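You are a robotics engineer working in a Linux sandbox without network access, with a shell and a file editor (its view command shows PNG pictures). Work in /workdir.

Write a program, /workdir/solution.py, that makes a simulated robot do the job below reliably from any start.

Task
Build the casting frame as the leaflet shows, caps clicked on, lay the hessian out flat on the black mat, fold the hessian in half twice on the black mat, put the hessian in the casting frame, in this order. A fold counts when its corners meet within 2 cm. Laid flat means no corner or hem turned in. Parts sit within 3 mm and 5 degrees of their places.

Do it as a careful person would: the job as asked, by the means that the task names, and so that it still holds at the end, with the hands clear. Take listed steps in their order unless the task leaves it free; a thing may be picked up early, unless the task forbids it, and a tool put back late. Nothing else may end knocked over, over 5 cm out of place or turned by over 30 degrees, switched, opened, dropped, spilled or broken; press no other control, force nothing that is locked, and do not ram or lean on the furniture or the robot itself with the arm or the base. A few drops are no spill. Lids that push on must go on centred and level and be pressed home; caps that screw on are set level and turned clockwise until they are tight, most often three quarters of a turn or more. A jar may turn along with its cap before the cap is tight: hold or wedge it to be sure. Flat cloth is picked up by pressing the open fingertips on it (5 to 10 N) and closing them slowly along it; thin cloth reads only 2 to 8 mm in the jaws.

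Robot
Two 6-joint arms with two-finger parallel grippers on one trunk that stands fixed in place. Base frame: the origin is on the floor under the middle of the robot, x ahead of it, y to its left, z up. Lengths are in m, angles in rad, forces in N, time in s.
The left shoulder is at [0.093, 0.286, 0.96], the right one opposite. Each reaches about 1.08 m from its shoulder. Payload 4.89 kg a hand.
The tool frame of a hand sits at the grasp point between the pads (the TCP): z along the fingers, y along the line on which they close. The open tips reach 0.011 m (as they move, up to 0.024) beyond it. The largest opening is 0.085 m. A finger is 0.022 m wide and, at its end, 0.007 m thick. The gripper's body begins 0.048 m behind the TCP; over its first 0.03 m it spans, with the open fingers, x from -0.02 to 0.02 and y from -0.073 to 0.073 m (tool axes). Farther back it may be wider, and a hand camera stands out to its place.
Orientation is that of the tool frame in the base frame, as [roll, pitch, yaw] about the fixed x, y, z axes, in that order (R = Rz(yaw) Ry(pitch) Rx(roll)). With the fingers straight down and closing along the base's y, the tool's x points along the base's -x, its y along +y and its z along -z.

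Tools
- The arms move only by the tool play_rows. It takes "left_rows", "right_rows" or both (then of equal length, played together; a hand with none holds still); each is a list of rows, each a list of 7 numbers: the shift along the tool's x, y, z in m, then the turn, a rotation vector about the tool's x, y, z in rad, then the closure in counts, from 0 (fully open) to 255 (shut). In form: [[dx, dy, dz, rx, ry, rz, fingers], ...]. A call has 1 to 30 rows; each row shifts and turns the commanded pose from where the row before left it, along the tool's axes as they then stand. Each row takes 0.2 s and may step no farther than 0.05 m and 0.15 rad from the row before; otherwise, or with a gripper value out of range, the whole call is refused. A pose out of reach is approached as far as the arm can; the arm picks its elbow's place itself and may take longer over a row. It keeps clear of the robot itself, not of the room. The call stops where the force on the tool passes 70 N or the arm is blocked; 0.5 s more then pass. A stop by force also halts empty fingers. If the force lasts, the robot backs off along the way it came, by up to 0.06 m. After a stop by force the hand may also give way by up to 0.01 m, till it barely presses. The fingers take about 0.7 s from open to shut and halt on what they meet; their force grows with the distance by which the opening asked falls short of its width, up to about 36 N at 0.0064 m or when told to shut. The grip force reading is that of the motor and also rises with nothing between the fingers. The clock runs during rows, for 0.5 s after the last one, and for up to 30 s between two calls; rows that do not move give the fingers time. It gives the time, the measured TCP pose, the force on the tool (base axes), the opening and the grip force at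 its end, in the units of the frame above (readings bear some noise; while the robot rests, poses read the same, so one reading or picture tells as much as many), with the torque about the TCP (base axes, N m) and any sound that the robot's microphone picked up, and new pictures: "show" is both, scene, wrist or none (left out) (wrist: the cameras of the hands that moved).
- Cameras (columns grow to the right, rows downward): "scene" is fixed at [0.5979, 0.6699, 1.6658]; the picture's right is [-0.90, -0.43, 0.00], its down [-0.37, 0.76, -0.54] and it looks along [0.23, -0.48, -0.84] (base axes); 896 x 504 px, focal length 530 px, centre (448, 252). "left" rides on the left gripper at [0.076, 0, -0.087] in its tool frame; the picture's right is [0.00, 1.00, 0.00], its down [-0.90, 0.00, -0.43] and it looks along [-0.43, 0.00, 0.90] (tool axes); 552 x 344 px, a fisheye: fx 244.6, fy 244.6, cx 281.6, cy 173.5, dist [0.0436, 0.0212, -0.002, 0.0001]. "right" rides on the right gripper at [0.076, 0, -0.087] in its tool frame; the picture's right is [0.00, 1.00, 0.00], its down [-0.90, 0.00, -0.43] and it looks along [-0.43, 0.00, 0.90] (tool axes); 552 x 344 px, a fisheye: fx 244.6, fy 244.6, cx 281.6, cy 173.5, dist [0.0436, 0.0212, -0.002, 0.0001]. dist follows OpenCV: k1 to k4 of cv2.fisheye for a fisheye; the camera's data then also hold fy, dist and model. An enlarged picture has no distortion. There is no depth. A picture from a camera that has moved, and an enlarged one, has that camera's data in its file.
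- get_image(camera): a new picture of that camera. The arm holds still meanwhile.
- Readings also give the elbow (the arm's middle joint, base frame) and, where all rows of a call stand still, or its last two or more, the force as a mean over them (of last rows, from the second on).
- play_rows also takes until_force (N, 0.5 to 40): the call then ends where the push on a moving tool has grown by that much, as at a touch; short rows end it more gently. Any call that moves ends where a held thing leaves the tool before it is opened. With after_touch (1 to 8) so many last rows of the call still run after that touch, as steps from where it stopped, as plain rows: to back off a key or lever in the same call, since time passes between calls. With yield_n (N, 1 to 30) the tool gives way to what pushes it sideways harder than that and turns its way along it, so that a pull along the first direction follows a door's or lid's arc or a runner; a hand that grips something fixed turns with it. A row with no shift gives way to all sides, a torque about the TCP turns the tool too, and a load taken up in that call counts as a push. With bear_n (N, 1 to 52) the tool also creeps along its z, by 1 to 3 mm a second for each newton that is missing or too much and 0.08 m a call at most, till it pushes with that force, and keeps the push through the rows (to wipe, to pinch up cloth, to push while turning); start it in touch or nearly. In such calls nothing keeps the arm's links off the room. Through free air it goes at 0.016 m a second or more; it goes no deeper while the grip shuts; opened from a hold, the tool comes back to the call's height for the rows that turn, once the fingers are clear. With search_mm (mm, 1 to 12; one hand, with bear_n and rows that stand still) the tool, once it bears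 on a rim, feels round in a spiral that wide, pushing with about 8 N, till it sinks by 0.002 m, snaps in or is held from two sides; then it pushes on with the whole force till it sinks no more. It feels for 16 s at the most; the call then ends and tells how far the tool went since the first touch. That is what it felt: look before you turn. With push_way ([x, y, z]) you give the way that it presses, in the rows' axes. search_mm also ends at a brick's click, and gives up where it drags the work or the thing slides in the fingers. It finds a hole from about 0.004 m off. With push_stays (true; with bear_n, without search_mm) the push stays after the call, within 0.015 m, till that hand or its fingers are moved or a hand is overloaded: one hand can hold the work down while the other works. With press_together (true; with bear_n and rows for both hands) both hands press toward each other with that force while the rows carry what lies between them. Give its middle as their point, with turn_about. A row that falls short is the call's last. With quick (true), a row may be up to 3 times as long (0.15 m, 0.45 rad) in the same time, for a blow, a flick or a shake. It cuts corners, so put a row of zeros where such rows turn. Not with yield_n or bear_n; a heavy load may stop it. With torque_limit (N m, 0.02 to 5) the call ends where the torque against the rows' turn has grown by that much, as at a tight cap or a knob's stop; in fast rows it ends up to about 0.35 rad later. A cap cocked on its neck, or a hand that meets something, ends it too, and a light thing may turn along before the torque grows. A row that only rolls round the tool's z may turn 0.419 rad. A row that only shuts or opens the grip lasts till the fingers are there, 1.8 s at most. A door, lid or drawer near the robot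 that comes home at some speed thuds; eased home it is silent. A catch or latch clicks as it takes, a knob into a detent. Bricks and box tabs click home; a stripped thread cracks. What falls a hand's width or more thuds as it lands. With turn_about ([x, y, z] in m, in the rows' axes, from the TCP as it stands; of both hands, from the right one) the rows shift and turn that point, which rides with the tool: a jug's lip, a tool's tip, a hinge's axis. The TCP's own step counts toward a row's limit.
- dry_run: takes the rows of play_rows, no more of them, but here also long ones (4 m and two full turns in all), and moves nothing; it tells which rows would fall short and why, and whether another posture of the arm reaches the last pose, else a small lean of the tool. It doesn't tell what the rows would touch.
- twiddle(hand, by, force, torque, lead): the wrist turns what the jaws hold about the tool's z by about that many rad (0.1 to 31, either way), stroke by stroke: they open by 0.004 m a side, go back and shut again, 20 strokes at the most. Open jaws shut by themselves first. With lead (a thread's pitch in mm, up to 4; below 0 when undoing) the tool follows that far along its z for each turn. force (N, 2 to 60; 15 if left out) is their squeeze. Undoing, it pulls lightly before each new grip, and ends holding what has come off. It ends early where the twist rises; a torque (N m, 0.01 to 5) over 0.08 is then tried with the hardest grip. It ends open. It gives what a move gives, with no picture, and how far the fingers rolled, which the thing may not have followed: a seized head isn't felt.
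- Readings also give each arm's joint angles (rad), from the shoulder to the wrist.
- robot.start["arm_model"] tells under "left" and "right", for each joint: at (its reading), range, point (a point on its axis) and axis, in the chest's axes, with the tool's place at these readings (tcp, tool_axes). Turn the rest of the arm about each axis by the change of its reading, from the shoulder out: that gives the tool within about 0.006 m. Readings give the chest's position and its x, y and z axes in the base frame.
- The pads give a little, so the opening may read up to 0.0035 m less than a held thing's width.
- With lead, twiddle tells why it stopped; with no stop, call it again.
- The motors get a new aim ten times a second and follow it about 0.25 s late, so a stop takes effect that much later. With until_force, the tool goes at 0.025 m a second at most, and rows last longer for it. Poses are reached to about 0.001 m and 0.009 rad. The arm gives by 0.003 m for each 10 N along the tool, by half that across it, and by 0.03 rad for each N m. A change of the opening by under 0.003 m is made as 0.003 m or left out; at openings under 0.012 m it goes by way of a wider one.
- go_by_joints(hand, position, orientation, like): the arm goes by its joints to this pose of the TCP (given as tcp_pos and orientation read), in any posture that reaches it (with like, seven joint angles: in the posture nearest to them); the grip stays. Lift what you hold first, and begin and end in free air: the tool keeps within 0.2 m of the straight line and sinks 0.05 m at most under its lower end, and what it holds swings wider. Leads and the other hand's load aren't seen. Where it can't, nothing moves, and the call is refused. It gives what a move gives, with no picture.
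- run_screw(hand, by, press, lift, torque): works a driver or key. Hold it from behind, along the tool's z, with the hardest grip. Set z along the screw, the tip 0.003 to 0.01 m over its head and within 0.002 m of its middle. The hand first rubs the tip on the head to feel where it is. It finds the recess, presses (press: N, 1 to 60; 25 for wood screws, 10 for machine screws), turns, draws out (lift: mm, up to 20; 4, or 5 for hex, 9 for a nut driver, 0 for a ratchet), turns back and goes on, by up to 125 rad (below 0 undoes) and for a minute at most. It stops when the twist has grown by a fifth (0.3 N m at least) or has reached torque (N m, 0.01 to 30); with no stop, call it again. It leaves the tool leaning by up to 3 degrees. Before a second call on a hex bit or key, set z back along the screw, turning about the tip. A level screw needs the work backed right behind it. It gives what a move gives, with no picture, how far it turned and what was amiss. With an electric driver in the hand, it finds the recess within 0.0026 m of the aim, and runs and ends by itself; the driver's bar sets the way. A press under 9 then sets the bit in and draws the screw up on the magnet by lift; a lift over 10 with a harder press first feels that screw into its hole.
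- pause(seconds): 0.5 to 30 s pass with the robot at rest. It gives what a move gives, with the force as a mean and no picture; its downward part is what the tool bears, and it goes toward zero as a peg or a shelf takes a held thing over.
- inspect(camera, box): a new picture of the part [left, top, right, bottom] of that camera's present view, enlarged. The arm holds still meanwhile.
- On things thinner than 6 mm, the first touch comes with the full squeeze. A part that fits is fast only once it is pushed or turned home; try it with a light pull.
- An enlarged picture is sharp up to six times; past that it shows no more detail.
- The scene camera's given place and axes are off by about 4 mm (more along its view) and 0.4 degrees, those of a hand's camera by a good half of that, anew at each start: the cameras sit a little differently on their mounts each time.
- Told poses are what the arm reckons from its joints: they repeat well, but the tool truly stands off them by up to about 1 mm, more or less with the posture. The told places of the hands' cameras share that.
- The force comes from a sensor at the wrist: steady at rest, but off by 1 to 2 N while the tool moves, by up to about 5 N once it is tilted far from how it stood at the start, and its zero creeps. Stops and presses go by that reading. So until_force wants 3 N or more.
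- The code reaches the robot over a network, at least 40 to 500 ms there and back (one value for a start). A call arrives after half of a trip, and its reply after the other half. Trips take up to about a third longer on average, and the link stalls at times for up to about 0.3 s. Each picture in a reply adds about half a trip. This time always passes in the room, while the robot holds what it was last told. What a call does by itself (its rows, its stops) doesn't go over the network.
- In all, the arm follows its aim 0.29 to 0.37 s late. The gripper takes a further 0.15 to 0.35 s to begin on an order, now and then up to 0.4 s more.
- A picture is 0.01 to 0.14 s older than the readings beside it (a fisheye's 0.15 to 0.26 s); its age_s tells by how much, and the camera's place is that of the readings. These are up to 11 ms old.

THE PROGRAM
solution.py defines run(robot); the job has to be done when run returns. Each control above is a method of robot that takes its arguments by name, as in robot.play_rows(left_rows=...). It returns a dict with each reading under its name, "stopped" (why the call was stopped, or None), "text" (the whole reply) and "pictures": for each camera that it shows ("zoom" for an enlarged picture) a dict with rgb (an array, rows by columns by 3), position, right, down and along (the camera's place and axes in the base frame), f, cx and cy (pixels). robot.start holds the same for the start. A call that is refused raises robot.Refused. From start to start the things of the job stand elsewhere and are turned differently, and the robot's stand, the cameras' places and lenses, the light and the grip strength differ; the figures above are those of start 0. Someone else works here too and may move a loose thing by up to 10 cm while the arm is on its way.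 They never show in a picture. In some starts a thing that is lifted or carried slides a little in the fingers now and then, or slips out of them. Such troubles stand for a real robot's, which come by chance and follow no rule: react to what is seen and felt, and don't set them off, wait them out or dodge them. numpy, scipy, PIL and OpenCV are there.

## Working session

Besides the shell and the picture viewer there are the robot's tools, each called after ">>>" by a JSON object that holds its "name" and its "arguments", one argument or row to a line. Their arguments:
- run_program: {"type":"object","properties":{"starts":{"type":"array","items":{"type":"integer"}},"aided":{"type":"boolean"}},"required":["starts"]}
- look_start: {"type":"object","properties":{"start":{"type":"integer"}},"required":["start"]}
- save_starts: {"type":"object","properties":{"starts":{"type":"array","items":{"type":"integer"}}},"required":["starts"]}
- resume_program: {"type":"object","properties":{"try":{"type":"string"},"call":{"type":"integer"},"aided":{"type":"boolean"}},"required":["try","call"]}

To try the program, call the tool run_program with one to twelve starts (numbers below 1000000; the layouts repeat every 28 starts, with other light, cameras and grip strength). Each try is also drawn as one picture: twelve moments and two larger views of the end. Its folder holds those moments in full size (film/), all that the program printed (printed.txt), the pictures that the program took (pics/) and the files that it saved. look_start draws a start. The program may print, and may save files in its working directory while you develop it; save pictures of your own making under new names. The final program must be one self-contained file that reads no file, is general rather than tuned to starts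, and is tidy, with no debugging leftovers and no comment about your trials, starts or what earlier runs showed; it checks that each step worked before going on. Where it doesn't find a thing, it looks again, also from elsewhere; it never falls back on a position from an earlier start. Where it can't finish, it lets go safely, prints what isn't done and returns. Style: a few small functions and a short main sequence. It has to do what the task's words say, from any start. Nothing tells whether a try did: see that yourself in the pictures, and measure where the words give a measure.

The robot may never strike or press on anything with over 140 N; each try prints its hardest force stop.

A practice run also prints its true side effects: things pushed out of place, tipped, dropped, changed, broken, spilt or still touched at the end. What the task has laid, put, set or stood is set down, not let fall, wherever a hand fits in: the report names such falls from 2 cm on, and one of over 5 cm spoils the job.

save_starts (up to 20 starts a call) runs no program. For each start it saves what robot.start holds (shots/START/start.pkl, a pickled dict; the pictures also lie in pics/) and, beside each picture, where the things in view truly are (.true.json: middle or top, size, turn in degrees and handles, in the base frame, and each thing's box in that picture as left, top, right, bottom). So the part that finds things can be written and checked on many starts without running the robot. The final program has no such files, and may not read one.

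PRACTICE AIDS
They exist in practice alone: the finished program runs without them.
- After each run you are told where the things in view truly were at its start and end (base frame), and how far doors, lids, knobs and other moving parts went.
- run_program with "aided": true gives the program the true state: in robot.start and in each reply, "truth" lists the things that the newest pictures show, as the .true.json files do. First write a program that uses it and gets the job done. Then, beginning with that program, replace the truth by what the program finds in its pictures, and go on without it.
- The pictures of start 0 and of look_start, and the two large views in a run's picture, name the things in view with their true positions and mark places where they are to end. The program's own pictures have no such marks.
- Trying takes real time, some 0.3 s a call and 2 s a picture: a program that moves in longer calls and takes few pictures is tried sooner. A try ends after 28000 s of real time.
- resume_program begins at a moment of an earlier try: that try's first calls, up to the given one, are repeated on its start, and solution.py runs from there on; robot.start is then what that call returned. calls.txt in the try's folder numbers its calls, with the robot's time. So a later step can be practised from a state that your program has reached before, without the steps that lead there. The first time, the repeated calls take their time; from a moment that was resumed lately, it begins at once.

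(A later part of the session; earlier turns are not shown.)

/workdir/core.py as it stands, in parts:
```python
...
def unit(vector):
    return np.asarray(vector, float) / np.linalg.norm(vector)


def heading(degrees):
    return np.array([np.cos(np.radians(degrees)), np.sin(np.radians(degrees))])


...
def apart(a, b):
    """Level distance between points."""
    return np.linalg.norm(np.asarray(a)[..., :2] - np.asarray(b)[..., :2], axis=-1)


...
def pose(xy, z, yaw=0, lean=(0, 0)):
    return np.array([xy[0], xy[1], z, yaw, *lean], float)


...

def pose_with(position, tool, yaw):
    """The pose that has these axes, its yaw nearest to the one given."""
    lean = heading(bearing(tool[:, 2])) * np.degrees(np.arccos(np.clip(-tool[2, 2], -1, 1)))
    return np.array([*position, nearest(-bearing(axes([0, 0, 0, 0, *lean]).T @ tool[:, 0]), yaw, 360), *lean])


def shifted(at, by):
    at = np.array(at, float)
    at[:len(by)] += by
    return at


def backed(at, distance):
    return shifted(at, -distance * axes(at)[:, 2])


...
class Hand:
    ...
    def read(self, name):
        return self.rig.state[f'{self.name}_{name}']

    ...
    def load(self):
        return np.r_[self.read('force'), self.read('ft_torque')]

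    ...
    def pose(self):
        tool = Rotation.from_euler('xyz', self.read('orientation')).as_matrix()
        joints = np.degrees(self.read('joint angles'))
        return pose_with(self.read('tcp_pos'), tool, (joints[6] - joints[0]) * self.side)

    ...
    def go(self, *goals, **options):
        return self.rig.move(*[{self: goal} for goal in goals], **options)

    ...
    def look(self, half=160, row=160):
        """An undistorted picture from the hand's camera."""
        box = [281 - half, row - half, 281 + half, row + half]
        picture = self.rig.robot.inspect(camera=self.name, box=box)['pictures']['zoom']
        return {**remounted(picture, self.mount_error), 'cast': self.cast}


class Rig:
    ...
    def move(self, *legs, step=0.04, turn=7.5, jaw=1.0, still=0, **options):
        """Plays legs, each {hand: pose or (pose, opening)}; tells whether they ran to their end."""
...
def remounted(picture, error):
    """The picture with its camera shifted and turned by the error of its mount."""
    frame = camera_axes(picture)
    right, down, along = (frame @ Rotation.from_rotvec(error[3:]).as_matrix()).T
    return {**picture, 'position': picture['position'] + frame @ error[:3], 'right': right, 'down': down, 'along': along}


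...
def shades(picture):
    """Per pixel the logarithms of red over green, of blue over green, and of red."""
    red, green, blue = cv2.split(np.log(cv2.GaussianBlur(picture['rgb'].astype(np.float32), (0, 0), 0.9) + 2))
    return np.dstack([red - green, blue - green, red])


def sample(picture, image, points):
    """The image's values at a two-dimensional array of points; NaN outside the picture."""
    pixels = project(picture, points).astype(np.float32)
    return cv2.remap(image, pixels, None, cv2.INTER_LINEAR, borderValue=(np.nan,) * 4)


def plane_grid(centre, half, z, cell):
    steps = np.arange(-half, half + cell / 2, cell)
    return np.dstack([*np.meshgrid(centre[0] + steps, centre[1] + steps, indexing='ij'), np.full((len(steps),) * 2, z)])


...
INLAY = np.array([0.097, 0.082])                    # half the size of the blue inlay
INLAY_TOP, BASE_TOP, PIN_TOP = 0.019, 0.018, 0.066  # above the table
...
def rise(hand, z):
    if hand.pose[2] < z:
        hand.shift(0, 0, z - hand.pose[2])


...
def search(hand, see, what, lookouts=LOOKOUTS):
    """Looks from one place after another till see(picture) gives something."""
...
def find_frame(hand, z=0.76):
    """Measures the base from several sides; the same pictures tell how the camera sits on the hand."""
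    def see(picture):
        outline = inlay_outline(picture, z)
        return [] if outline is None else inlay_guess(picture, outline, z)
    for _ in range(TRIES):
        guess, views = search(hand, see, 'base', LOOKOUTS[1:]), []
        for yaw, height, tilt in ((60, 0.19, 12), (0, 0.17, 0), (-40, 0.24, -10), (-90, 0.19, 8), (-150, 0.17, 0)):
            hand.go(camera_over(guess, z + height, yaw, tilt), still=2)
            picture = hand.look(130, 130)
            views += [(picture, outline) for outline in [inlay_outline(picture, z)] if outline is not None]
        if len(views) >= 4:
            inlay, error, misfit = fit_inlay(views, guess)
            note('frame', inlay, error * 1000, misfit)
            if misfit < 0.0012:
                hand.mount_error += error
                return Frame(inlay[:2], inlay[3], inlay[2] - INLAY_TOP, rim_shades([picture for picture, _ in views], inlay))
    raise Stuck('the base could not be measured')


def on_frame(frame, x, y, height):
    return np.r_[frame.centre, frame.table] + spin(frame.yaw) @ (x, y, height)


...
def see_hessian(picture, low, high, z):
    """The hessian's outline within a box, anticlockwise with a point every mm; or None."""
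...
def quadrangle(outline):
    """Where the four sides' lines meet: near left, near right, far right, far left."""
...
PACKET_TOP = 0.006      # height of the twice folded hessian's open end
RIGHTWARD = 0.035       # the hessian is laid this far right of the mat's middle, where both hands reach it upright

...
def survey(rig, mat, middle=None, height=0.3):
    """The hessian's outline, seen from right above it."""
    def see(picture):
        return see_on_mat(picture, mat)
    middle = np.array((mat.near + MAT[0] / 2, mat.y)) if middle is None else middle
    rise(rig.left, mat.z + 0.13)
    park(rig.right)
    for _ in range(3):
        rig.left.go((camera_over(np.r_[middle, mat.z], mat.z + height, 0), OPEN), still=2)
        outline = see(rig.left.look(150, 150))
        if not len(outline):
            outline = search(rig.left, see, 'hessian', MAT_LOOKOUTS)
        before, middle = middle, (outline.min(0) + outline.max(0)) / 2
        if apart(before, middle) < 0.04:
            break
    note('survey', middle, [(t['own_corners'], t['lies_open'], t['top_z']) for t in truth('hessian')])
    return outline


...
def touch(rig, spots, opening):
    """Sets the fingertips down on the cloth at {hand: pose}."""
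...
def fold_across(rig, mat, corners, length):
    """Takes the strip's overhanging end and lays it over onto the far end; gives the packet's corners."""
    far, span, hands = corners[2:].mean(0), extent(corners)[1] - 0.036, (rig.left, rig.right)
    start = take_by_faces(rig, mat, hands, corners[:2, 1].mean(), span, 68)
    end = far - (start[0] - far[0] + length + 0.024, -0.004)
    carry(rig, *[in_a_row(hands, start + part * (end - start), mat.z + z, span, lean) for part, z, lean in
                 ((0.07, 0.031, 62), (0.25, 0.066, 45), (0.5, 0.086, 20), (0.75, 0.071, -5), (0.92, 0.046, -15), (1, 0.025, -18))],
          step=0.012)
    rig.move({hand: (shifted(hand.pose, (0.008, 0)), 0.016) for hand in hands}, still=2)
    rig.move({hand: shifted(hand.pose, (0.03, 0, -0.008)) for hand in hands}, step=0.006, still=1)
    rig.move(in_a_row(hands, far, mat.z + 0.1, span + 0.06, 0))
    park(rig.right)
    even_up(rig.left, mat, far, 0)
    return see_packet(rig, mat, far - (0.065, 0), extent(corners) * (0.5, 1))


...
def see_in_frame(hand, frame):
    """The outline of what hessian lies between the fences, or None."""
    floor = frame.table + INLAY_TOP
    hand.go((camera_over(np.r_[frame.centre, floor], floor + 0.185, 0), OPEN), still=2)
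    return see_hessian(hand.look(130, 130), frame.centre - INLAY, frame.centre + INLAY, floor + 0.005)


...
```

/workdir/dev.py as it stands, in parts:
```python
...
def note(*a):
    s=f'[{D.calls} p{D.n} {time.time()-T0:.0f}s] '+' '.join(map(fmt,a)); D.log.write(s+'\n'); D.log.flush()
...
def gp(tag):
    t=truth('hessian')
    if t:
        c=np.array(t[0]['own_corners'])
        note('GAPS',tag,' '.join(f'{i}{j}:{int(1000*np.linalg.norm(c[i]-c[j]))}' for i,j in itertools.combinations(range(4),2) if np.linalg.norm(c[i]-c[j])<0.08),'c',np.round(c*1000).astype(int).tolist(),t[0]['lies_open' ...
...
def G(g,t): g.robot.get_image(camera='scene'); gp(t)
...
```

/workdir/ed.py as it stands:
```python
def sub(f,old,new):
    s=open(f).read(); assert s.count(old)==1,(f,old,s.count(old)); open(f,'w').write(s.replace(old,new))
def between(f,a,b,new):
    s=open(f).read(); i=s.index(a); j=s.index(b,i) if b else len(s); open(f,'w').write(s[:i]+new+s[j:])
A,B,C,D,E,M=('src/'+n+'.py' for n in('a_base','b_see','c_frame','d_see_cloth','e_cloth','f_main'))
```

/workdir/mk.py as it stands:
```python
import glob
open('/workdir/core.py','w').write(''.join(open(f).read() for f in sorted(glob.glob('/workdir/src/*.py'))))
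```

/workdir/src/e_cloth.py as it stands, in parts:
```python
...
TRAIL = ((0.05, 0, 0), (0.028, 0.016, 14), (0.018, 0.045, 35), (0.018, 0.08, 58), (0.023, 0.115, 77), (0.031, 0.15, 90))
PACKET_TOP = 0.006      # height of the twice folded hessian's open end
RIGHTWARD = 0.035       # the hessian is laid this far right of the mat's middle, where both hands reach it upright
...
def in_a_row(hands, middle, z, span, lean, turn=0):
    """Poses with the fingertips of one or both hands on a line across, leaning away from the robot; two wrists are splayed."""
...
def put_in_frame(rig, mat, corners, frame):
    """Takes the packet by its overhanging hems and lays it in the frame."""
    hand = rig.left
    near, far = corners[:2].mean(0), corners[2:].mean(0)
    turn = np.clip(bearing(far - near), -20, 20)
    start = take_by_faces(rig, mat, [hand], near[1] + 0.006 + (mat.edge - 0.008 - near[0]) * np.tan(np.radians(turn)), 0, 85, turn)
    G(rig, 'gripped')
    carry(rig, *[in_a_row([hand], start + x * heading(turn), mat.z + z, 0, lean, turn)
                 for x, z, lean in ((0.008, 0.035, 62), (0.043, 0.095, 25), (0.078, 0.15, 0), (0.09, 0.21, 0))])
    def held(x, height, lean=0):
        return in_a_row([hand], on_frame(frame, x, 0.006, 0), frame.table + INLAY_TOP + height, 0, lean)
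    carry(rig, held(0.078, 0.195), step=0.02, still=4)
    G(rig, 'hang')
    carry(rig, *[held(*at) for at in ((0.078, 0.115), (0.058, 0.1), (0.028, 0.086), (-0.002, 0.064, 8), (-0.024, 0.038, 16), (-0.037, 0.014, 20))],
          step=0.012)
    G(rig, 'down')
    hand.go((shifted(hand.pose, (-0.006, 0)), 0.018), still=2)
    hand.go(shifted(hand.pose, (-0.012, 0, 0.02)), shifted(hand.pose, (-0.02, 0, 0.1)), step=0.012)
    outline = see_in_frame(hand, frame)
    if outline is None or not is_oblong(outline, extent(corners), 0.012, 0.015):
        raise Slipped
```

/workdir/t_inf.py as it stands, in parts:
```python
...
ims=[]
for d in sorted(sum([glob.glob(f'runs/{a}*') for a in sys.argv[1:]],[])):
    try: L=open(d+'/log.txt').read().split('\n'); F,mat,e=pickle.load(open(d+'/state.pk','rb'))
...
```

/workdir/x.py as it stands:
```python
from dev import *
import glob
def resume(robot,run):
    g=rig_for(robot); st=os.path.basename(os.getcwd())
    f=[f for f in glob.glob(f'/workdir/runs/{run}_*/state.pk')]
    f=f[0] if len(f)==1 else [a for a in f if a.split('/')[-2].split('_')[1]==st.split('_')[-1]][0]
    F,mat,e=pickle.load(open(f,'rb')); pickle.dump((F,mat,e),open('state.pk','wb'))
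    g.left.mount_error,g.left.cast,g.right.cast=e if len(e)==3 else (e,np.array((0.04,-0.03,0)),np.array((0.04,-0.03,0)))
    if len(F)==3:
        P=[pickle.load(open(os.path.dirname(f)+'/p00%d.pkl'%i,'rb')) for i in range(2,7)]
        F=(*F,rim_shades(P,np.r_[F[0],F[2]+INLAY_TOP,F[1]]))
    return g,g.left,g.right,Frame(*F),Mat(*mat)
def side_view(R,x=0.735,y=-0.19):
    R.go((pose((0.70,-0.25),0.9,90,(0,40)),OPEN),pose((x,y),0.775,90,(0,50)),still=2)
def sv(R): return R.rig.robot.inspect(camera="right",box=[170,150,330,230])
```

View /workdir/v/a.jpg

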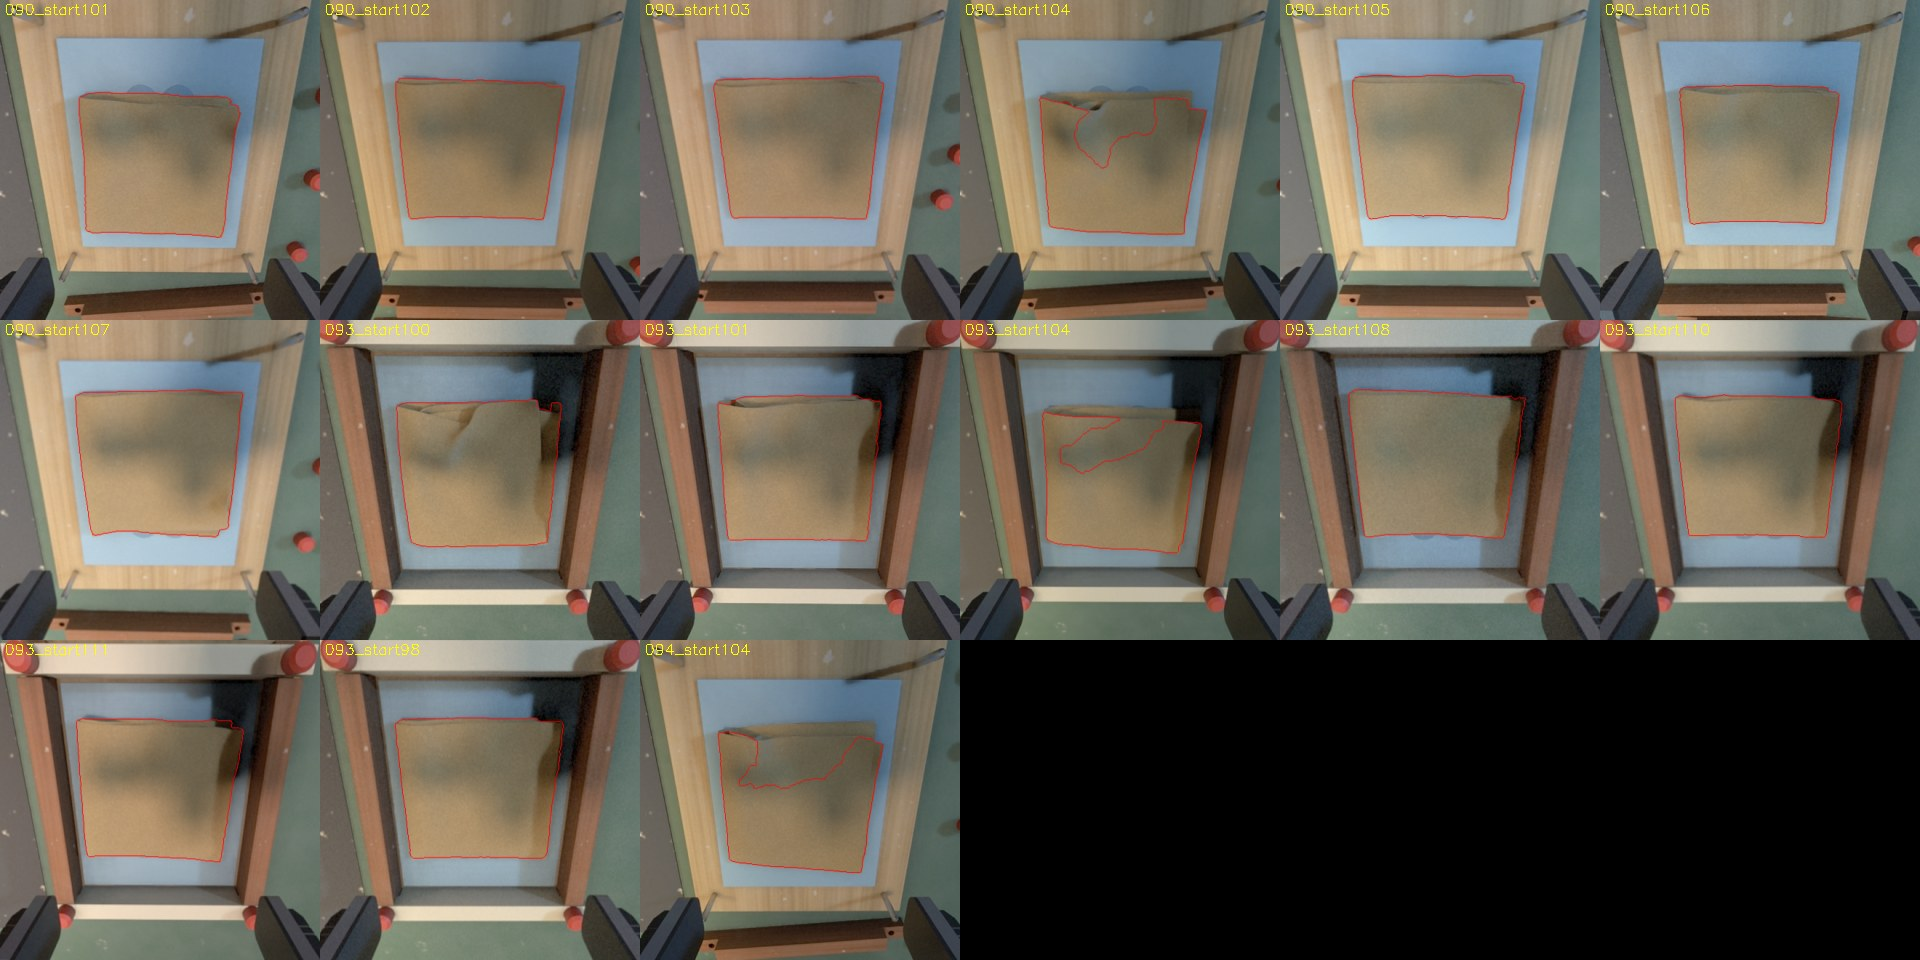

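```bash
cd /workdir; cat > t_sh.py <<'E'
import sys,pickle,glob,cv2,numpy as np,re
import core; from core import *
np.set_printoptions(precision=2,suppress=True,linewidth=200)
for d in sorted(glob.glob('runs/093*')):
    L=open(d+'/log.txt').read().split('\n'); F,mat,e=pickle.load(open(d+'/state.pk','rb'))
    out=[]
    for tag,dn in(('GAPS down',1),('GAPS released',0),('GAPS flat',0)):
      for l in L:
        if tag in l:
            n=int(re.search(r' p(\d+) ',l)[1])+dn
            p=pickle.load(open(d+f'/p{n:03d}.pkl','rb')); t=[t for t in p['truth'] if t['name']=='hessian'][0]
            g=plane_grid(t['centre'],0.045 if 'flat' not in tag else 0.1,t['centre'][2],0.001); s=(sample(p,shades(p),g)-p['cast']).reshape(-1,3)
            out.append(f'r{np.nanpercentile(s[:,0],[0,1,50])} b{np.nanpercentile(s[:,1],[100,99,50])}')
            if 'rel' in tag:
                g=np.array([[(0.607,y,0.74) for y in np.r_[np.linspace(-0.25,-0.2,30),np.linspace(0,0.05,30)]]]); s=(sample(p,shades(p),g)-p['cast']).reshape(-1,3)
                out.append(f'table r{np.nanpercentile(s[:,0],[10,90])} b{np.nanpercentile(s[:,1],[10,90])}')
    print(d[9:],p['cast'][:2],*out)
E
python3 t_sh.py
```

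```text
start100 [ 0.05 -0.07] r[-0.08 -0.02  0.15] b[-0.08 -0.13 -0.36] r[0.16 0.19 0.24] b[-0.32 -0.35 -0.48] table r[-0.29 -0.2 ] b[-0.23 -0.12] r[0.21 0.22 0.24] b[-0.44 -0.46 -0.51]
start101 [ 0.07 -0.04] r[-0.03 -0.    0.12] b[-0.18 -0.2  -0.34] r[0.16 0.19 0.23] b[-0.29 -0.36 -0.48] table r[-0.3 -0.2] b[-0.23 -0.13] r[0.22 0.23 0.24] b[-0.46 -0.48 -0.52]
start104 [ 0.07 -0.14] r[-0.07 -0.06  0.08] b[-0.1  -0.13 -0.26] r[0.15 0.16 0.22] b[-0.34 -0.36 -0.47] table r[-0.34 -0.2 ] b[-0.23 -0.07] r[0.21 0.21 0.22] b[-0.44 -0.46 -0.52]
start108 [ 0.03 -0.05] r[-0.06 -0.05  0.06] b[-0.17 -0.21 -0.28] r[0.08 0.1  0.21] b[-0.33 -0.36 -0.46] table r[-0.39 -0.19] b[-0.22 -0.08] r[0.17 0.2  0.22] b[-0.42 -0.45 -0.51]
start109 [ 0.13 -0.09] r[0.07 0.08 0.21] b[-0.29 -0.33 -0.45] table r[-0.43 -0.21] b[-0.22 -0.06] r[0.17 0.19 0.21] b[-0.41 -0.44 -0.51]
start110 [ 0.03 -0.04] r[-0.01  0.02  0.12] b[-0.25 -0.27 -0.35] r[0.2  0.21 0.22] b[-0.43 -0.44 -0.48] table r[-0.28 -0.2 ] b[-0.21 -0.14] r[0.21 0.21 0.22] b[-0.44 -0.46 -0.5 ]
start111 [ 0.1  -0.06] r[0.04 0.05 0.17] b[-0.31 -0.33 -0.4 ] r[0.2  0.21 0.22] b[-0.44 -0.46 -0.48] table r[-0.27 -0.2 ] b[-0.2  -0.15] r[0.2  0.21 0.22] b[-0.47 -0.48 -0.5 ]
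start98 [ 0.06 -0.05] r[0.01 0.04 0.14] b[-0.25 -0.28 -0.37] r[0.17 0.18 0.22] b[-0.39 -0.41 -0.47] table r[-0.31 -0.2 ] b[-0.23 -0.11] r[0.22 0.23 0.24] b[-0.46 -0.48 -0.52]
```

```bash
cd /workdir; cat > t_inf2.py <<'E'
import sys,pickle,glob,cv2,numpy as np,re
import core; from core import *
core.note=lambda *a:None
np.set_printoptions(precision=1,suppress=True,linewidth=200)
ims=[]
for d in sorted(sum([glob.glob(f'runs/{a}*') for a in sys.argv[1:]],[])):
    try: L=open(d+'/log.txt').read().split('\n'); F,mat,e=pickle.load(open(d+'/state.pk','rb'))
    except Exception: continue
    for i,l in enumerate(L):
        if 'GAPS down' in l:
            n=int(re.search(r' p(\d+) ',l)[1])+1
            try: p=pickle.load(open(d+f'/p{n:03d}.pkl','rb'))
            except Exception: continue
            if p['cam']=='scene': continue
            p=remounted(p,p['err']); p['cast']=p.get('cast',np.array((.04,-.03,0)))+(-0.1,0.13,0); c=F[0]; z=F[2]+INLAY_TOP+0.005
            o=see_hessian(p,c-INLAY,c+INLAY,z); q=quadrangle(o)
            C=np.array([t for t in p['truth'] if t['name']=='hessian'][0]['own_corners'])*1000
            u=unit(q[2]+q[3]-q[0]-q[1]); a,b=((o-q.mean(0))@np.array([u,(-u[1],u[0])]).T).T
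            W=[1000*np.ptp(a[abs(b-y)<0.005]) for y in(-0.055,-0.03,0,0.03,0.05)]
            print(d[5:],'W',np.array(W),'up-low',(C[3]-C[:2].mean(0)),(C[2]-C[:2].mean(0)),'gap %.0f'%max(np.linalg.norm(x-y) for x in C for y in C),'blunt',1000*apart(o[:,None],q).min(0),'cam',1000*(p['position'][:2]-q.mean(0)))
            g=plane_grid(c,0.1,z,0.000625); im=np.nan_to_num(sample(p,np.float32(p['rgb'][...,::-1]),g))[:320,:320]; im=np.ascontiguousarray(np.uint8(255*(im/255.)**0.6))
            cv2.polylines(im,[np.int32(((o-g[0,0,:2])/0.000625)[:,::-1])],1,(0,0,255),1)
            cv2.putText(im,d[5:],(4,14),0,0.5,(0,255,255),1); ims.append(im)
while len(ims)%6: ims.append(ims[0]*0)
cv2.imwrite('v/a.jpg',np.vstack([np.hstack(ims[i:i+6]) for i in range(0,len(ims),6)]),[1,88])
E
python3 t_inf2.py 090 093 094
```

```text
090_start101 W [134.7 133.7 135.1 133.7 135.5] up-low [5.  5.5 8. ] [10.   6.5 12. ] gap 17 blunt [5.9 3.2 0.7 0.9] cam [-85.4   2.9]
090_start102 W [131.7 129.5 128.4 128.4 129.6] up-low [1.5 6.  8. ] [ 3.5  3.  11. ] gap 13 blunt [2.6 3.3 1.1 1.7] cam [-74.7   2.8]
090_start103 W [128.8 128.9 129.5 130.9 132.4] up-low [4.5 5.  9. ] [ 4.5  2.  11. ] gap 13 blunt [4.1 3.6 0.6 1.8] cam [-72.1   1.6]
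090_start104 W [132.5 136.2 136.6 139.7 140.5] up-low [13. 11. 12.] [ 4. -6. 12.] gap 22 blunt [14.4  2.9  4.4  1.6] cam [-85.9  -2. ]
090_start105 W [131.5 128.3 129.  130.3 131.8] up-low [5.5 9.  8. ] [ 8.5  6.  10. ] gap 15 blunt [6.1 3.7 0.2 0.5] cam [-72.1   0.9]
090_start106 W [131.8 129.6 129.7 129.7 130.3] up-low [3.5 8.5 3. ] [6.5 7.5 9. ] gap 14 blunt [5.  1.5 1.5 0.9] cam [-77.9   3.9]
090_start107 W [131.6 128.8 132.3 134.5 134.6] up-low [-8.5  2.  10.5] [-3.5 -2.  12.5] gap 15 blunt [2.1 3.5 0.9 9.7] cam [-68.8   2.6]
093_start100 W [131.6 131.7 132.3 133.  133.7] up-low [ 6.5 -2.5  8. ] [ -2.5 -22.5  15. ] gap 27 blunt [3.2 3.  5.2 3.6] cam [-70.7   3.1]
093_start101 W [130.3 130.5 131.  131.1 132.1] up-low [2.  1.5 6. ] [ 3.   0.5 10. ] gap 12 blunt [4.9 4.1 1.3 0.8] cam [-67.3   2.1]
093_start104 W [131.8 134.6 136.8 136.5 139.3] up-low [10.5 -3.  11.5] [10.5 -1.  14.5] gap 18 blunt [3.3 4.7 4.2 2.3] cam [-78.6  -0.3]
093_start108 W [131.2 129.  127.1 128.  129. ] up-low [1.5 6.5 7. ] [ 3.5  3.5 10. ] gap 12 blunt [1.8 3.5 0.7 1.5] cam [-65.3   7.9]
093_start110 W [129.  128.9 128.  128.3 129.5] up-low [2. 3. 8.] [ 3.  0. 11.] gap 12 blunt [4.1 2.9 1.6 0.9] cam [-66.8   2.1]
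093_start111 W [130.9 130.2 130.3 131.4 134.3] up-low [ 6. 10.  6.] [ 6.  7. 12.] gap 16 blunt [6.7 2.1 1.4 0.5] cam [-73.3   4.1]
093_start98 W [129.7 130.  129.5 129.5 132.2] up-low [3.  3.5 8. ] [ 3.   0.5 10. ] gap 11 blunt [3.8 3.2 0.6 1. ] cam [-70.9  -1.2]
094_start104 W [128.5 134.6 138.  141.6 143.6] up-low [16.   6.5 11.5] [12.  -1.5 12.5] gap 21 blunt [9.9 4.9 3.1 1.4] cam [-77.   -0.9]
```

```bash
cd /workdir; tail -3 runs/094_start104/calls.txt; python3 - <<'E'
from ed import *
sub(E,'''    return see_hessian(hand.look(130, 130), frame.centre - INLAY, frame.centre + INLAY, floor + 0.005)''',
'''    picture = hand.look(130, 130)
    return see_hessian({**picture, 'cast': hand.cast + INLAY_GLOW}, frame.centre - INLAY, frame.centre + INLAY, floor + 0.005)''')
sub(E,'''RIGHTWARD =''','''INLAY_GLOW = (-0.1, 0.13, 0)    # what the blue inlay adds to the shades of cloth that lies on it
RIGHTWARD =''')
E
python3 mk.py; cat > solution.py <<'E'
import sys; sys.path.insert(0,'/workdir')
from x import *
def W(o):
    q=quadrangle(o); u=unit(q[2]+q[3]-q[0]-q[1]); a,b=((o-q.mean(0))@np.array([u,(-u[1],u[0])]).T).T
    return np.array([1000*np.ptp(a[abs(b-y)<0.005]) for y in(-0.055,-0.03,0,0.03,0.05)]).round(1)
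def run(robot):
    g,L,R,F,mat=resume(robot,'090')
    o=see_in_frame(L,F); note('W',W(o)); gp('frame')
    for d,back in ((-0.009,0.012),(0.009,0.012),(-0.009,0.04),(0.009,0.04)):
        q=quadrangle(o)
        touch(g,{L:pose(q[3]-(back+0.004,0.045),F.table+INLAY_TOP+0.02,0)},0.04)
        L.go(shifted(L.pose,(d,0)),step=0.003,still=1,bear_n=4); rise(L,0.84)
        o=see_in_frame(L,F); note('W',d,back,W(o)); gp('frame')
E
```

```text
139 315.5 s play_rows
140 319.3 s play_rows
141 319.4 s inspect
```

>>> {"name": "resume_program", "arguments": {
  "try": "094_start104",
  "call": 141,
  "aided": true
}}

```text
start 104: the program ran to its end; ended at 356 s after 26 calls; force stops 0; side effects: none; picture: runs/095_start104/film.png
truly, at the start (base frame, m): long fence middle [0.943, 0.307, 0.758], turned -85.0 degrees; short fence middle [0.982, 0.033, 0.758], turned -92.0 degrees; long fence middle [1.016, 0.297, 0.758], turned -94.0 degrees; short fence middle [1.03, 0.02, 0.758], turned -90.0 degrees; pin cap middle [0.726, 0.473, 0.749], turned -5.0 degrees; pin cap middle [0.664, 0.466, 0.749], turned -34.0 degrees; pin cap middle [0.803, 0.48, 0.749], turned -33.0 degrees; pin cap middle [0.958, 0.467, 0.749], turned -16.0 degrees; hessian middle [0.782, -0.016, 0.759], its own corners [[0.764, 0.093, 0.743], [0.796, -0.004, 0.743], [0.867, -0.114, 0.743], [0.679, -0.031, 0.743]], 35% lying open; black mat top [0.785, -0.015, 0.742], turned -90.0 degrees; casting frame top [0.77, 0.305, 0.761], turned -90.0 degrees; red peg middle [0.79, -0.26, 0.748], turned -95.0 degrees; yellow peg middle [0.85, -0.26, 0.748], turned -86.0 degrees
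truly, at the end (base frame, m): long fence middle [0.943, 0.307, 0.758], turned -85.0 degrees; short fence middle [0.982, 0.033, 0.758], turned -92.0 degrees; long fence middle [1.016, 0.297, 0.758], turned -94.0 degrees; short fence middle [1.03, 0.02, 0.758], turned -90.0 degrees; pin cap middle [0.726, 0.473, 0.749], turned -5.0 degrees; pin cap middle [0.664, 0.466, 0.749], turned -34.0 degrees; pin cap middle [0.803, 0.48, 0.749], turned -33.0 degrees; pin cap middle [0.958, 0.467, 0.749], turned -16.0 degrees; hessian middle [0.772, 0.309, 0.766], its own corners [[0.704, 0.37, 0.763], [0.705, 0.371, 0.762], [0.718, 0.37, 0.775], [0.721, 0.377, 0.774]], 28% lying open; black mat top [0.785, -0.015, 0.742], turned -90.0 degrees; casting frame top [0.77, 0.305, 0.761], turned -90.0 degrees; red peg middle [0.79, -0.26, 0.748], turned -95.0 degrees; yellow peg middle [0.85, -0.26, 0.748], turned -86.0 degrees; casting frame leaflet middle [1.172, 0.236, 0.873], turned -86.0 degrees; grey t-shirt middle [0.894, -0.53, 0.742], its own corners (two of the hem, then the upper outer ends) [[0.634, -0.712, 0.742], [0.634, -0.348, 0.743], [1.021, -0.255, 0.743], [1.021, -0.805, 0.743]], the middle of its top edge [1.118, -0.53, 0.742], 100% lying open
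```

```bash
cd /workdir; grep -v survey runs/095_start104/log.txt | cut -c1-200
```

```text
[2 p1 191s] W [128.6 134.4 138.  141.5 143.2]
[2 p1 191s] GAPS frame 01:1 02:17 03:20 12:17 13:20 23:9 c [[704, 368, 763], [704, 369, 762], [716, 367, 775], [720, 375, 774]] 0.2800 0.7860
[8 p2 205s] W -0.0090 0.0120 [128.1 133.1 136.1 139.4 141.6]
[8 p2 205s] GAPS frame 01:1 02:17 03:21 12:17 13:20 23:9 c [[696, 367, 763], [697, 368, 762], [709, 366, 775], [712, 375, 774]] 0.2900 0.7860
[14 p3 219s] W 0.0090 0.0120 [128.8 134.3 137.6 140.6 143. ]
[14 p3 219s] GAPS frame 01:1 02:18 03:21 12:18 13:21 23:8 c [[703, 369, 763], [704, 369, 762], [717, 368, 775], [720, 376, 774]] 0.2800 0.7870
[20 p4 232s] W -0.0090 0.0400 [127.6 132.5 136.2 139.3 142. ]
[20 p4 232s] GAPS frame 01:1 02:17 03:21 12:17 13:20 23:8 c [[696, 368, 763], [697, 369, 762], [709, 368, 775], [712, 376, 774]] 0.2800 0.7860
[26 p5 245s] W 0.0090 0.0400 [128.6 133.2 137.4 140.4 142.7]
[26 p5 245s] GAPS frame 01:1 02:18 03:21 12:18 13:20 23:7 c [[704, 370, 763], [705, 371, 762], [718, 370, 775], [721, 377, 774]] 0.2800 0.7870
```

```bash
cd /workdir; sed -n 126,131p runs/094_start104/calls.txt; cat > solution.py <<'E'
import sys; sys.path.insert(0,'/workdir')
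from x import *
def W(o):
    q=quadrangle(o); u=unit(q[2]+q[3]-q[0]-q[1]); a,b=((o-q.mean(0))@np.array([u,(-u[1],u[0])]).T).T
    return np.array([1000*np.ptp(a[abs(b-y)<0.005]) for y in(-0.055,-0.03,0,0.03,0.05)]).round(1)
def faces(rig, mat, hands, y, span, lean, turn=0):
    clearance=0.008
    place = np.array((mat.edge - clearance - 0.014 * abs(heading(turn)[1]), y))
    around = in_a_row(hands, place + (0.007 + 0.03 * heading(lean)[0], 0), mat.z - 0.003, span, lean, turn)
    behind = {hand: backed(at, 0.055) for hand, at in around.items()}
    above = {hand: (at, 0.06) for hand, at in in_a_row(hands, place - (0.06, 0), mat.z + 0.13, span + 0.1, 40).items()}
    rig.move(above, behind, still=1) and rig.move(around, step=0.015, still=1)
    def at(x,z,lean,o): return {hand: (a, o) for hand, a in in_a_row(hands, place+x*heading(turn), mat.z + z, span, lean, turn).items()}
    rig.move(at(0,0.006,lean,0.02),at(0.005,0.016,62,0.02),at(0.011,0.021,45,0.02),jaw=0.006,turn=5,still=1)
    G(rig,'bent')
    rig.move(at(0.011,0.021,45,0),jaw=0.004,still=2); note('faces',*hands)
    return place+0.003*heading(turn)
core.take_by_faces=faces
def run(robot):
    g,L,R,F,mat=resume(robot,'090')
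    c=np.array([[ 0.5723,-0.0544],[ 0.5643,-0.1966],[ 0.683,-0.2101],[ 0.7106,-0.0729]])
    try: put_in_frame(g,mat,c,F)
    except Slipped: note('SLIPPED')
    gp('frame')
E
sed -i 's/for x, z, lean in ((0.008, 0.035, 62), (0.043, 0.095, 25)/for x, z, lean in ((0.014, 0.04, 42), (0.043, 0.095, 25)/' src/e_cloth.py; python3 mk.py
```

```text
126 274.4 s play_rows
127 278.2 s play_rows
128 278.4 s inspect
129 283.7 s play_rows
130 285.5 s play_rows
131 293.7 s play_rows
```

>>> {"name": "resume_program", "arguments": {
  "try": "094_start104",
  "call": 128,
  "aided": true
}}

```text
start 104: the program ran to its end; ended at 318 s after 15 calls; force stops 0; side effects: none; picture: runs/096_start104/film.png
truly, at the start (base frame, m): long fence middle [0.943, 0.307, 0.758], turned -85.0 degrees; short fence middle [0.982, 0.033, 0.758], turned -92.0 degrees; long fence middle [1.016, 0.297, 0.758], turned -94.0 degrees; short fence middle [1.03, 0.02, 0.758], turned -90.0 degrees; pin cap middle [0.726, 0.473, 0.749], turned -5.0 degrees; pin cap middle [0.664, 0.466, 0.749], turned -34.0 degrees; pin cap middle [0.803, 0.48, 0.749], turned -33.0 degrees; pin cap middle [0.958, 0.467, 0.749], turned -16.0 degrees; hessian middle [0.782, -0.016, 0.759], its own corners [[0.764, 0.093, 0.743], [0.796, -0.004, 0.743], [0.867, -0.114, 0.743], [0.679, -0.031, 0.743]], 35% lying open; black mat top [0.785, -0.015, 0.742], turned -90.0 degrees; casting frame top [0.77, 0.305, 0.761], turned -90.0 degrees; red peg middle [0.79, -0.26, 0.748], turned -95.0 degrees; yellow peg middle [0.85, -0.26, 0.748], turned -86.0 degrees
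truly, at the end (base frame, m): long fence middle [0.943, 0.307, 0.758], turned -85.0 degrees; short fence middle [0.982, 0.033, 0.758], turned -92.0 degrees; long fence middle [1.016, 0.297, 0.758], turned -94.0 degrees; short fence middle [1.03, 0.02, 0.758], turned -90.0 degrees; pin cap middle [0.726, 0.473, 0.749], turned -5.0 degrees; pin cap middle [0.664, 0.466, 0.749], turned -34.0 degrees; pin cap middle [0.803, 0.48, 0.749], turned -33.0 degrees; pin cap middle [0.958, 0.467, 0.749], turned -16.0 degrees; hessian middle [0.772, 0.307, 0.766], its own corners [[0.706, 0.368, 0.764], [0.707, 0.368, 0.762], [0.716, 0.367, 0.776], [0.72, 0.375, 0.774]], 29% lying open; black mat top [0.785, -0.015, 0.742], turned -90.0 degrees; casting frame top [0.77, 0.305, 0.761], turned -90.0 degrees; red peg middle [0.79, -0.26, 0.748], turned -95.0 degrees; yellow peg middle [0.85, -0.26, 0.748], turned -86.0 degrees; casting frame leaflet middle [1.172, 0.236, 0.873], turned -86.0 degrees; grey t-shirt middle [0.894, -0.53, 0.742], its own corners (two of the hem, then the upper outer ends) [[0.634, -0.712, 0.742], [0.634, -0.348, 0.743], [1.021, -0.255, 0.743], [1.021, -0.805, 0.743]], the middle of its top edge [1.118, -0.53, 0.742], 100% lying open
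```

```bash
cd /workdir; grep -v survey runs/096_start104/log.txt | cut -c1-200
```

```text
[4 p1 98s] GAPS bent 01:2 02:13 03:10 12:15 13:12 23:10 c [[577, -63, 759], [577, -64, 757], [582, -66, 771], [584, -58, 765]] 0.2600 0.7770
[5 p1 106s] faces L[ 0.5772 -0.1211  0.7799][-97.5  44.6  -5.9] F[-0.3, -1.3, -0.8] T[0.11, -0.08, 0.15] w=0.0044
[6 p2 107s] GAPS gripped 01:2 02:25 03:23 12:28 13:26 23:8 c [[582, -67, 763], [580, -67, 761], [598, -69, 783], [600, -62, 778]] 0.2500 0.7830
[9 p3 144s] GAPS hang 01:2 02:23 03:23 12:25 13:25 23:10 c [[844, 369, 967], [842, 369, 967], [867, 363, 969], [867, 370, 961]] 0.0800 0.9710
[11 p4 168s] GAPS down 01:6 02:11 03:13 12:18 13:18 23:11 c [[718, 367, 784], [714, 365, 779], [728, 368, 790], [728, 376, 782]] 0.2700 0.7970
[15 p5 177s] oblong [[0.7069 0.3765] [0.7123 0.2357] [0.8402 0.2357] [0.8501 0.3711]] [0.1356 0.1384] 0.9952 0.0091 0.0061
[15 p5 177s] GAPS frame 01:2 02:15 03:18 12:16 13:19 23:9 c [[706, 368, 764], [707, 368, 762], [716, 367, 776], [720, 375, 774]] 0.2900 0.7850
```

```bash
cd /workdir; sed -i 's/for x, z, lean in ((0.014, 0.04, 42), (0.043, 0.095, 25)/for x, z, lean in ((0.008, 0.035, 62), (0.043, 0.095, 25)/' src/e_cloth.py; python3 - <<'E'
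from ed import *
sub(E,"near[1] + 0.006 + (mat.edge","near[1] + OFF_MIDDLE + (mat.edge")
sub(E,"on_frame(frame, x, 0.006, 0), frame.table + INLAY_TOP + height","on_frame(frame, x, OFF_MIDDLE, 0), frame.table + INLAY_TOP + height")
sub(E,"PACKET_TOP =","OFF_MIDDLE = 0.028      # the packet is carried this far from its middle toward its open end\nPACKET_TOP =")
E
python3 mk.py; cat > solution.py <<'E'
import sys; sys.path.insert(0,'/workdir')
from x import *
def run(robot):
    g,L,R,F,mat=resume(robot,'090')
    c=np.array([[ 0.5723,-0.0544],[ 0.5643,-0.1966],[ 0.683,-0.2101],[ 0.7106,-0.0729]])
    try: put_in_frame(g,mat,c,F)
    except Slipped: note('SLIPPED')
    gp('frame')
E
```

```text
(no output)
```

>>> {"name": "resume_program", "arguments": {
  "try": "094_start104",
  "call": 128,
  "aided": true
}}

```text
start 104: the program ran to its end; ended at 315 s after 13 calls; force stops 0; side effects: none; picture: runs/097_start104/film.png
truly, at the start (base frame, m): long fence middle [0.943, 0.307, 0.758], turned -85.0 degrees; short fence middle [0.982, 0.033, 0.758], turned -92.0 degrees; long fence middle [1.016, 0.297, 0.758], turned -94.0 degrees; short fence middle [1.03, 0.02, 0.758], turned -90.0 degrees; pin cap middle [0.726, 0.473, 0.749], turned -5.0 degrees; pin cap middle [0.664, 0.466, 0.749], turned -34.0 degrees; pin cap middle [0.803, 0.48, 0.749], turned -33.0 degrees; pin cap middle [0.958, 0.467, 0.749], turned -16.0 degrees; hessian middle [0.782, -0.016, 0.759], its own corners [[0.764, 0.093, 0.743], [0.796, -0.004, 0.743], [0.867, -0.114, 0.743], [0.679, -0.031, 0.743]], 35% lying open; black mat top [0.785, -0.015, 0.742], turned -90.0 degrees; casting frame top [0.77, 0.305, 0.761], turned -90.0 degrees; red peg middle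 [0.79, -0.26, 0.748], turned -95.0 degrees; yellow peg middle [0.85, -0.26, 0.748], turned -86.0 degrees
truly, at the end (base frame, m): long fence middle [0.943, 0.307, 0.758], turned -85.0 degrees; short fence middle [0.982, 0.033, 0.758], turned -92.0 degrees; long fence middle [1.016, 0.297, 0.758], turned -94.0 degrees; short fence middle [1.03, 0.02, 0.758], turned -90.0 degrees; pin cap middle [0.726, 0.473, 0.749], turned -5.0 degrees; pin cap middle [0.664, 0.466, 0.749], turned -34.0 degrees; pin cap middle [0.803, 0.48, 0.749], turned -33.0 degrees; pin cap middle [0.958, 0.467, 0.749], turned -16.0 degrees; hessian middle [0.773, 0.321, 0.774], its own corners [[0.707, 0.365, 0.764], [0.705, 0.364, 0.762], [0.716, 0.366, 0.773], [0.72, 0.374, 0.771]], 19% lying open; black mat top [0.785, -0.015, 0.742], turned -90.0 degrees; casting frame top [0.77, 0.305, 0.761], turned -90.0 degrees; red peg middle [0.79, -0.26, 0.748], turned -95.0 degrees; yellow peg middle [0.85, -0.26, 0.748], turned -86.0 degrees; casting frame leaflet middle [1.172, 0.236, 0.873], turned -86.0 degrees; grey t-shirt middle [0.894, -0.53, 0.742], its own corners (two of the hem, then the upper outer ends) [[0.634, -0.712, 0.742], [0.634, -0.348, 0.743], [1.021, -0.255, 0.743], [1.021, -0.805, 0.743]], the middle of its top edge [1.118, -0.53, 0.742], 100% lying open
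```

```bash
cd /workdir; grep -v survey runs/097_start104/log.txt | cut -c1-200
```

```text
[3 p0 11s] faces L[ 0.5593 -0.0963  0.7455][-97.   84.5 -10.3] F[0.4, -2.1, 0.5] T[0.0, 0.0, 0.28] w=0.0044
[4 p1 12s] GAPS gripped 01:3 02:6 03:5 12:9 13:7 23:11 c [[573, -63, 744], [573, -63, 741], [569, -67, 748], [575, -58, 746]] 0.2600 0.7670
[7 p2 47s] GAPS hang 01:2 02:6 03:7 12:7 13:9 23:10 c [[849, 368, 967], [847, 368, 969], [853, 364, 969], [853, 373, 964]] 0.0800 0.9700
[9 p3 66s] GAPS down 01:8 02:6 03:5 12:11 13:11 23:10 c [[729, 368, 785], [721, 366, 785], [731, 364, 790], [730, 373, 784]] 0.1800 0.8100
[13 p4 79s] oblong [[ 0.7044  0.2898] [ 0.7873  0.2811] [-0.9637 -0.0779] [ 0.8275  0.3242]] [0.9576 0.9595] 0.1778 1.7217 0.8281
[13 p4 79s] SLIPPED
[13 p4 79s] GAPS frame 01:3 02:12 03:17 12:15 13:20 23:9 c [[707, 365, 764], [705, 364, 762], [716, 366, 773], [720, 374, 771]] 0.1900 0.8030
```

```bash
cd /workdir; python3 - <<'E'
from ed import *
sub(E,"near[1] + OFF_MIDDLE + (mat.edge","near[1] + 0.004 + (mat.edge")
sub(E,"on_frame(frame, x, OFF_MIDDLE, 0), frame.table + INLAY_TOP + height","on_frame(frame, x, 0.004, 0), frame.table + INLAY_TOP + height")
sub(E,"OFF_MIDDLE = 0.028      # the packet is carried this far from its middle toward its open end\n","")
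sub(E,"length + 0.024, -0.004)","length + 0.024, -0.010)")
E
python3 mk.py; cat > drv_cloth1.py <<'E'
import sys; sys.path.insert(0,'/workdir')
import dev, core
core.build_frame=lambda *a:None
whole=core.fold_into_frame
def once(*a):
    core.TRIES=1; whole(*a)
core.fold_into_frame=once
def run(robot):
    core.run(robot)
E
cp drv_cloth1.py solution.py
```

```text
(no output)
```

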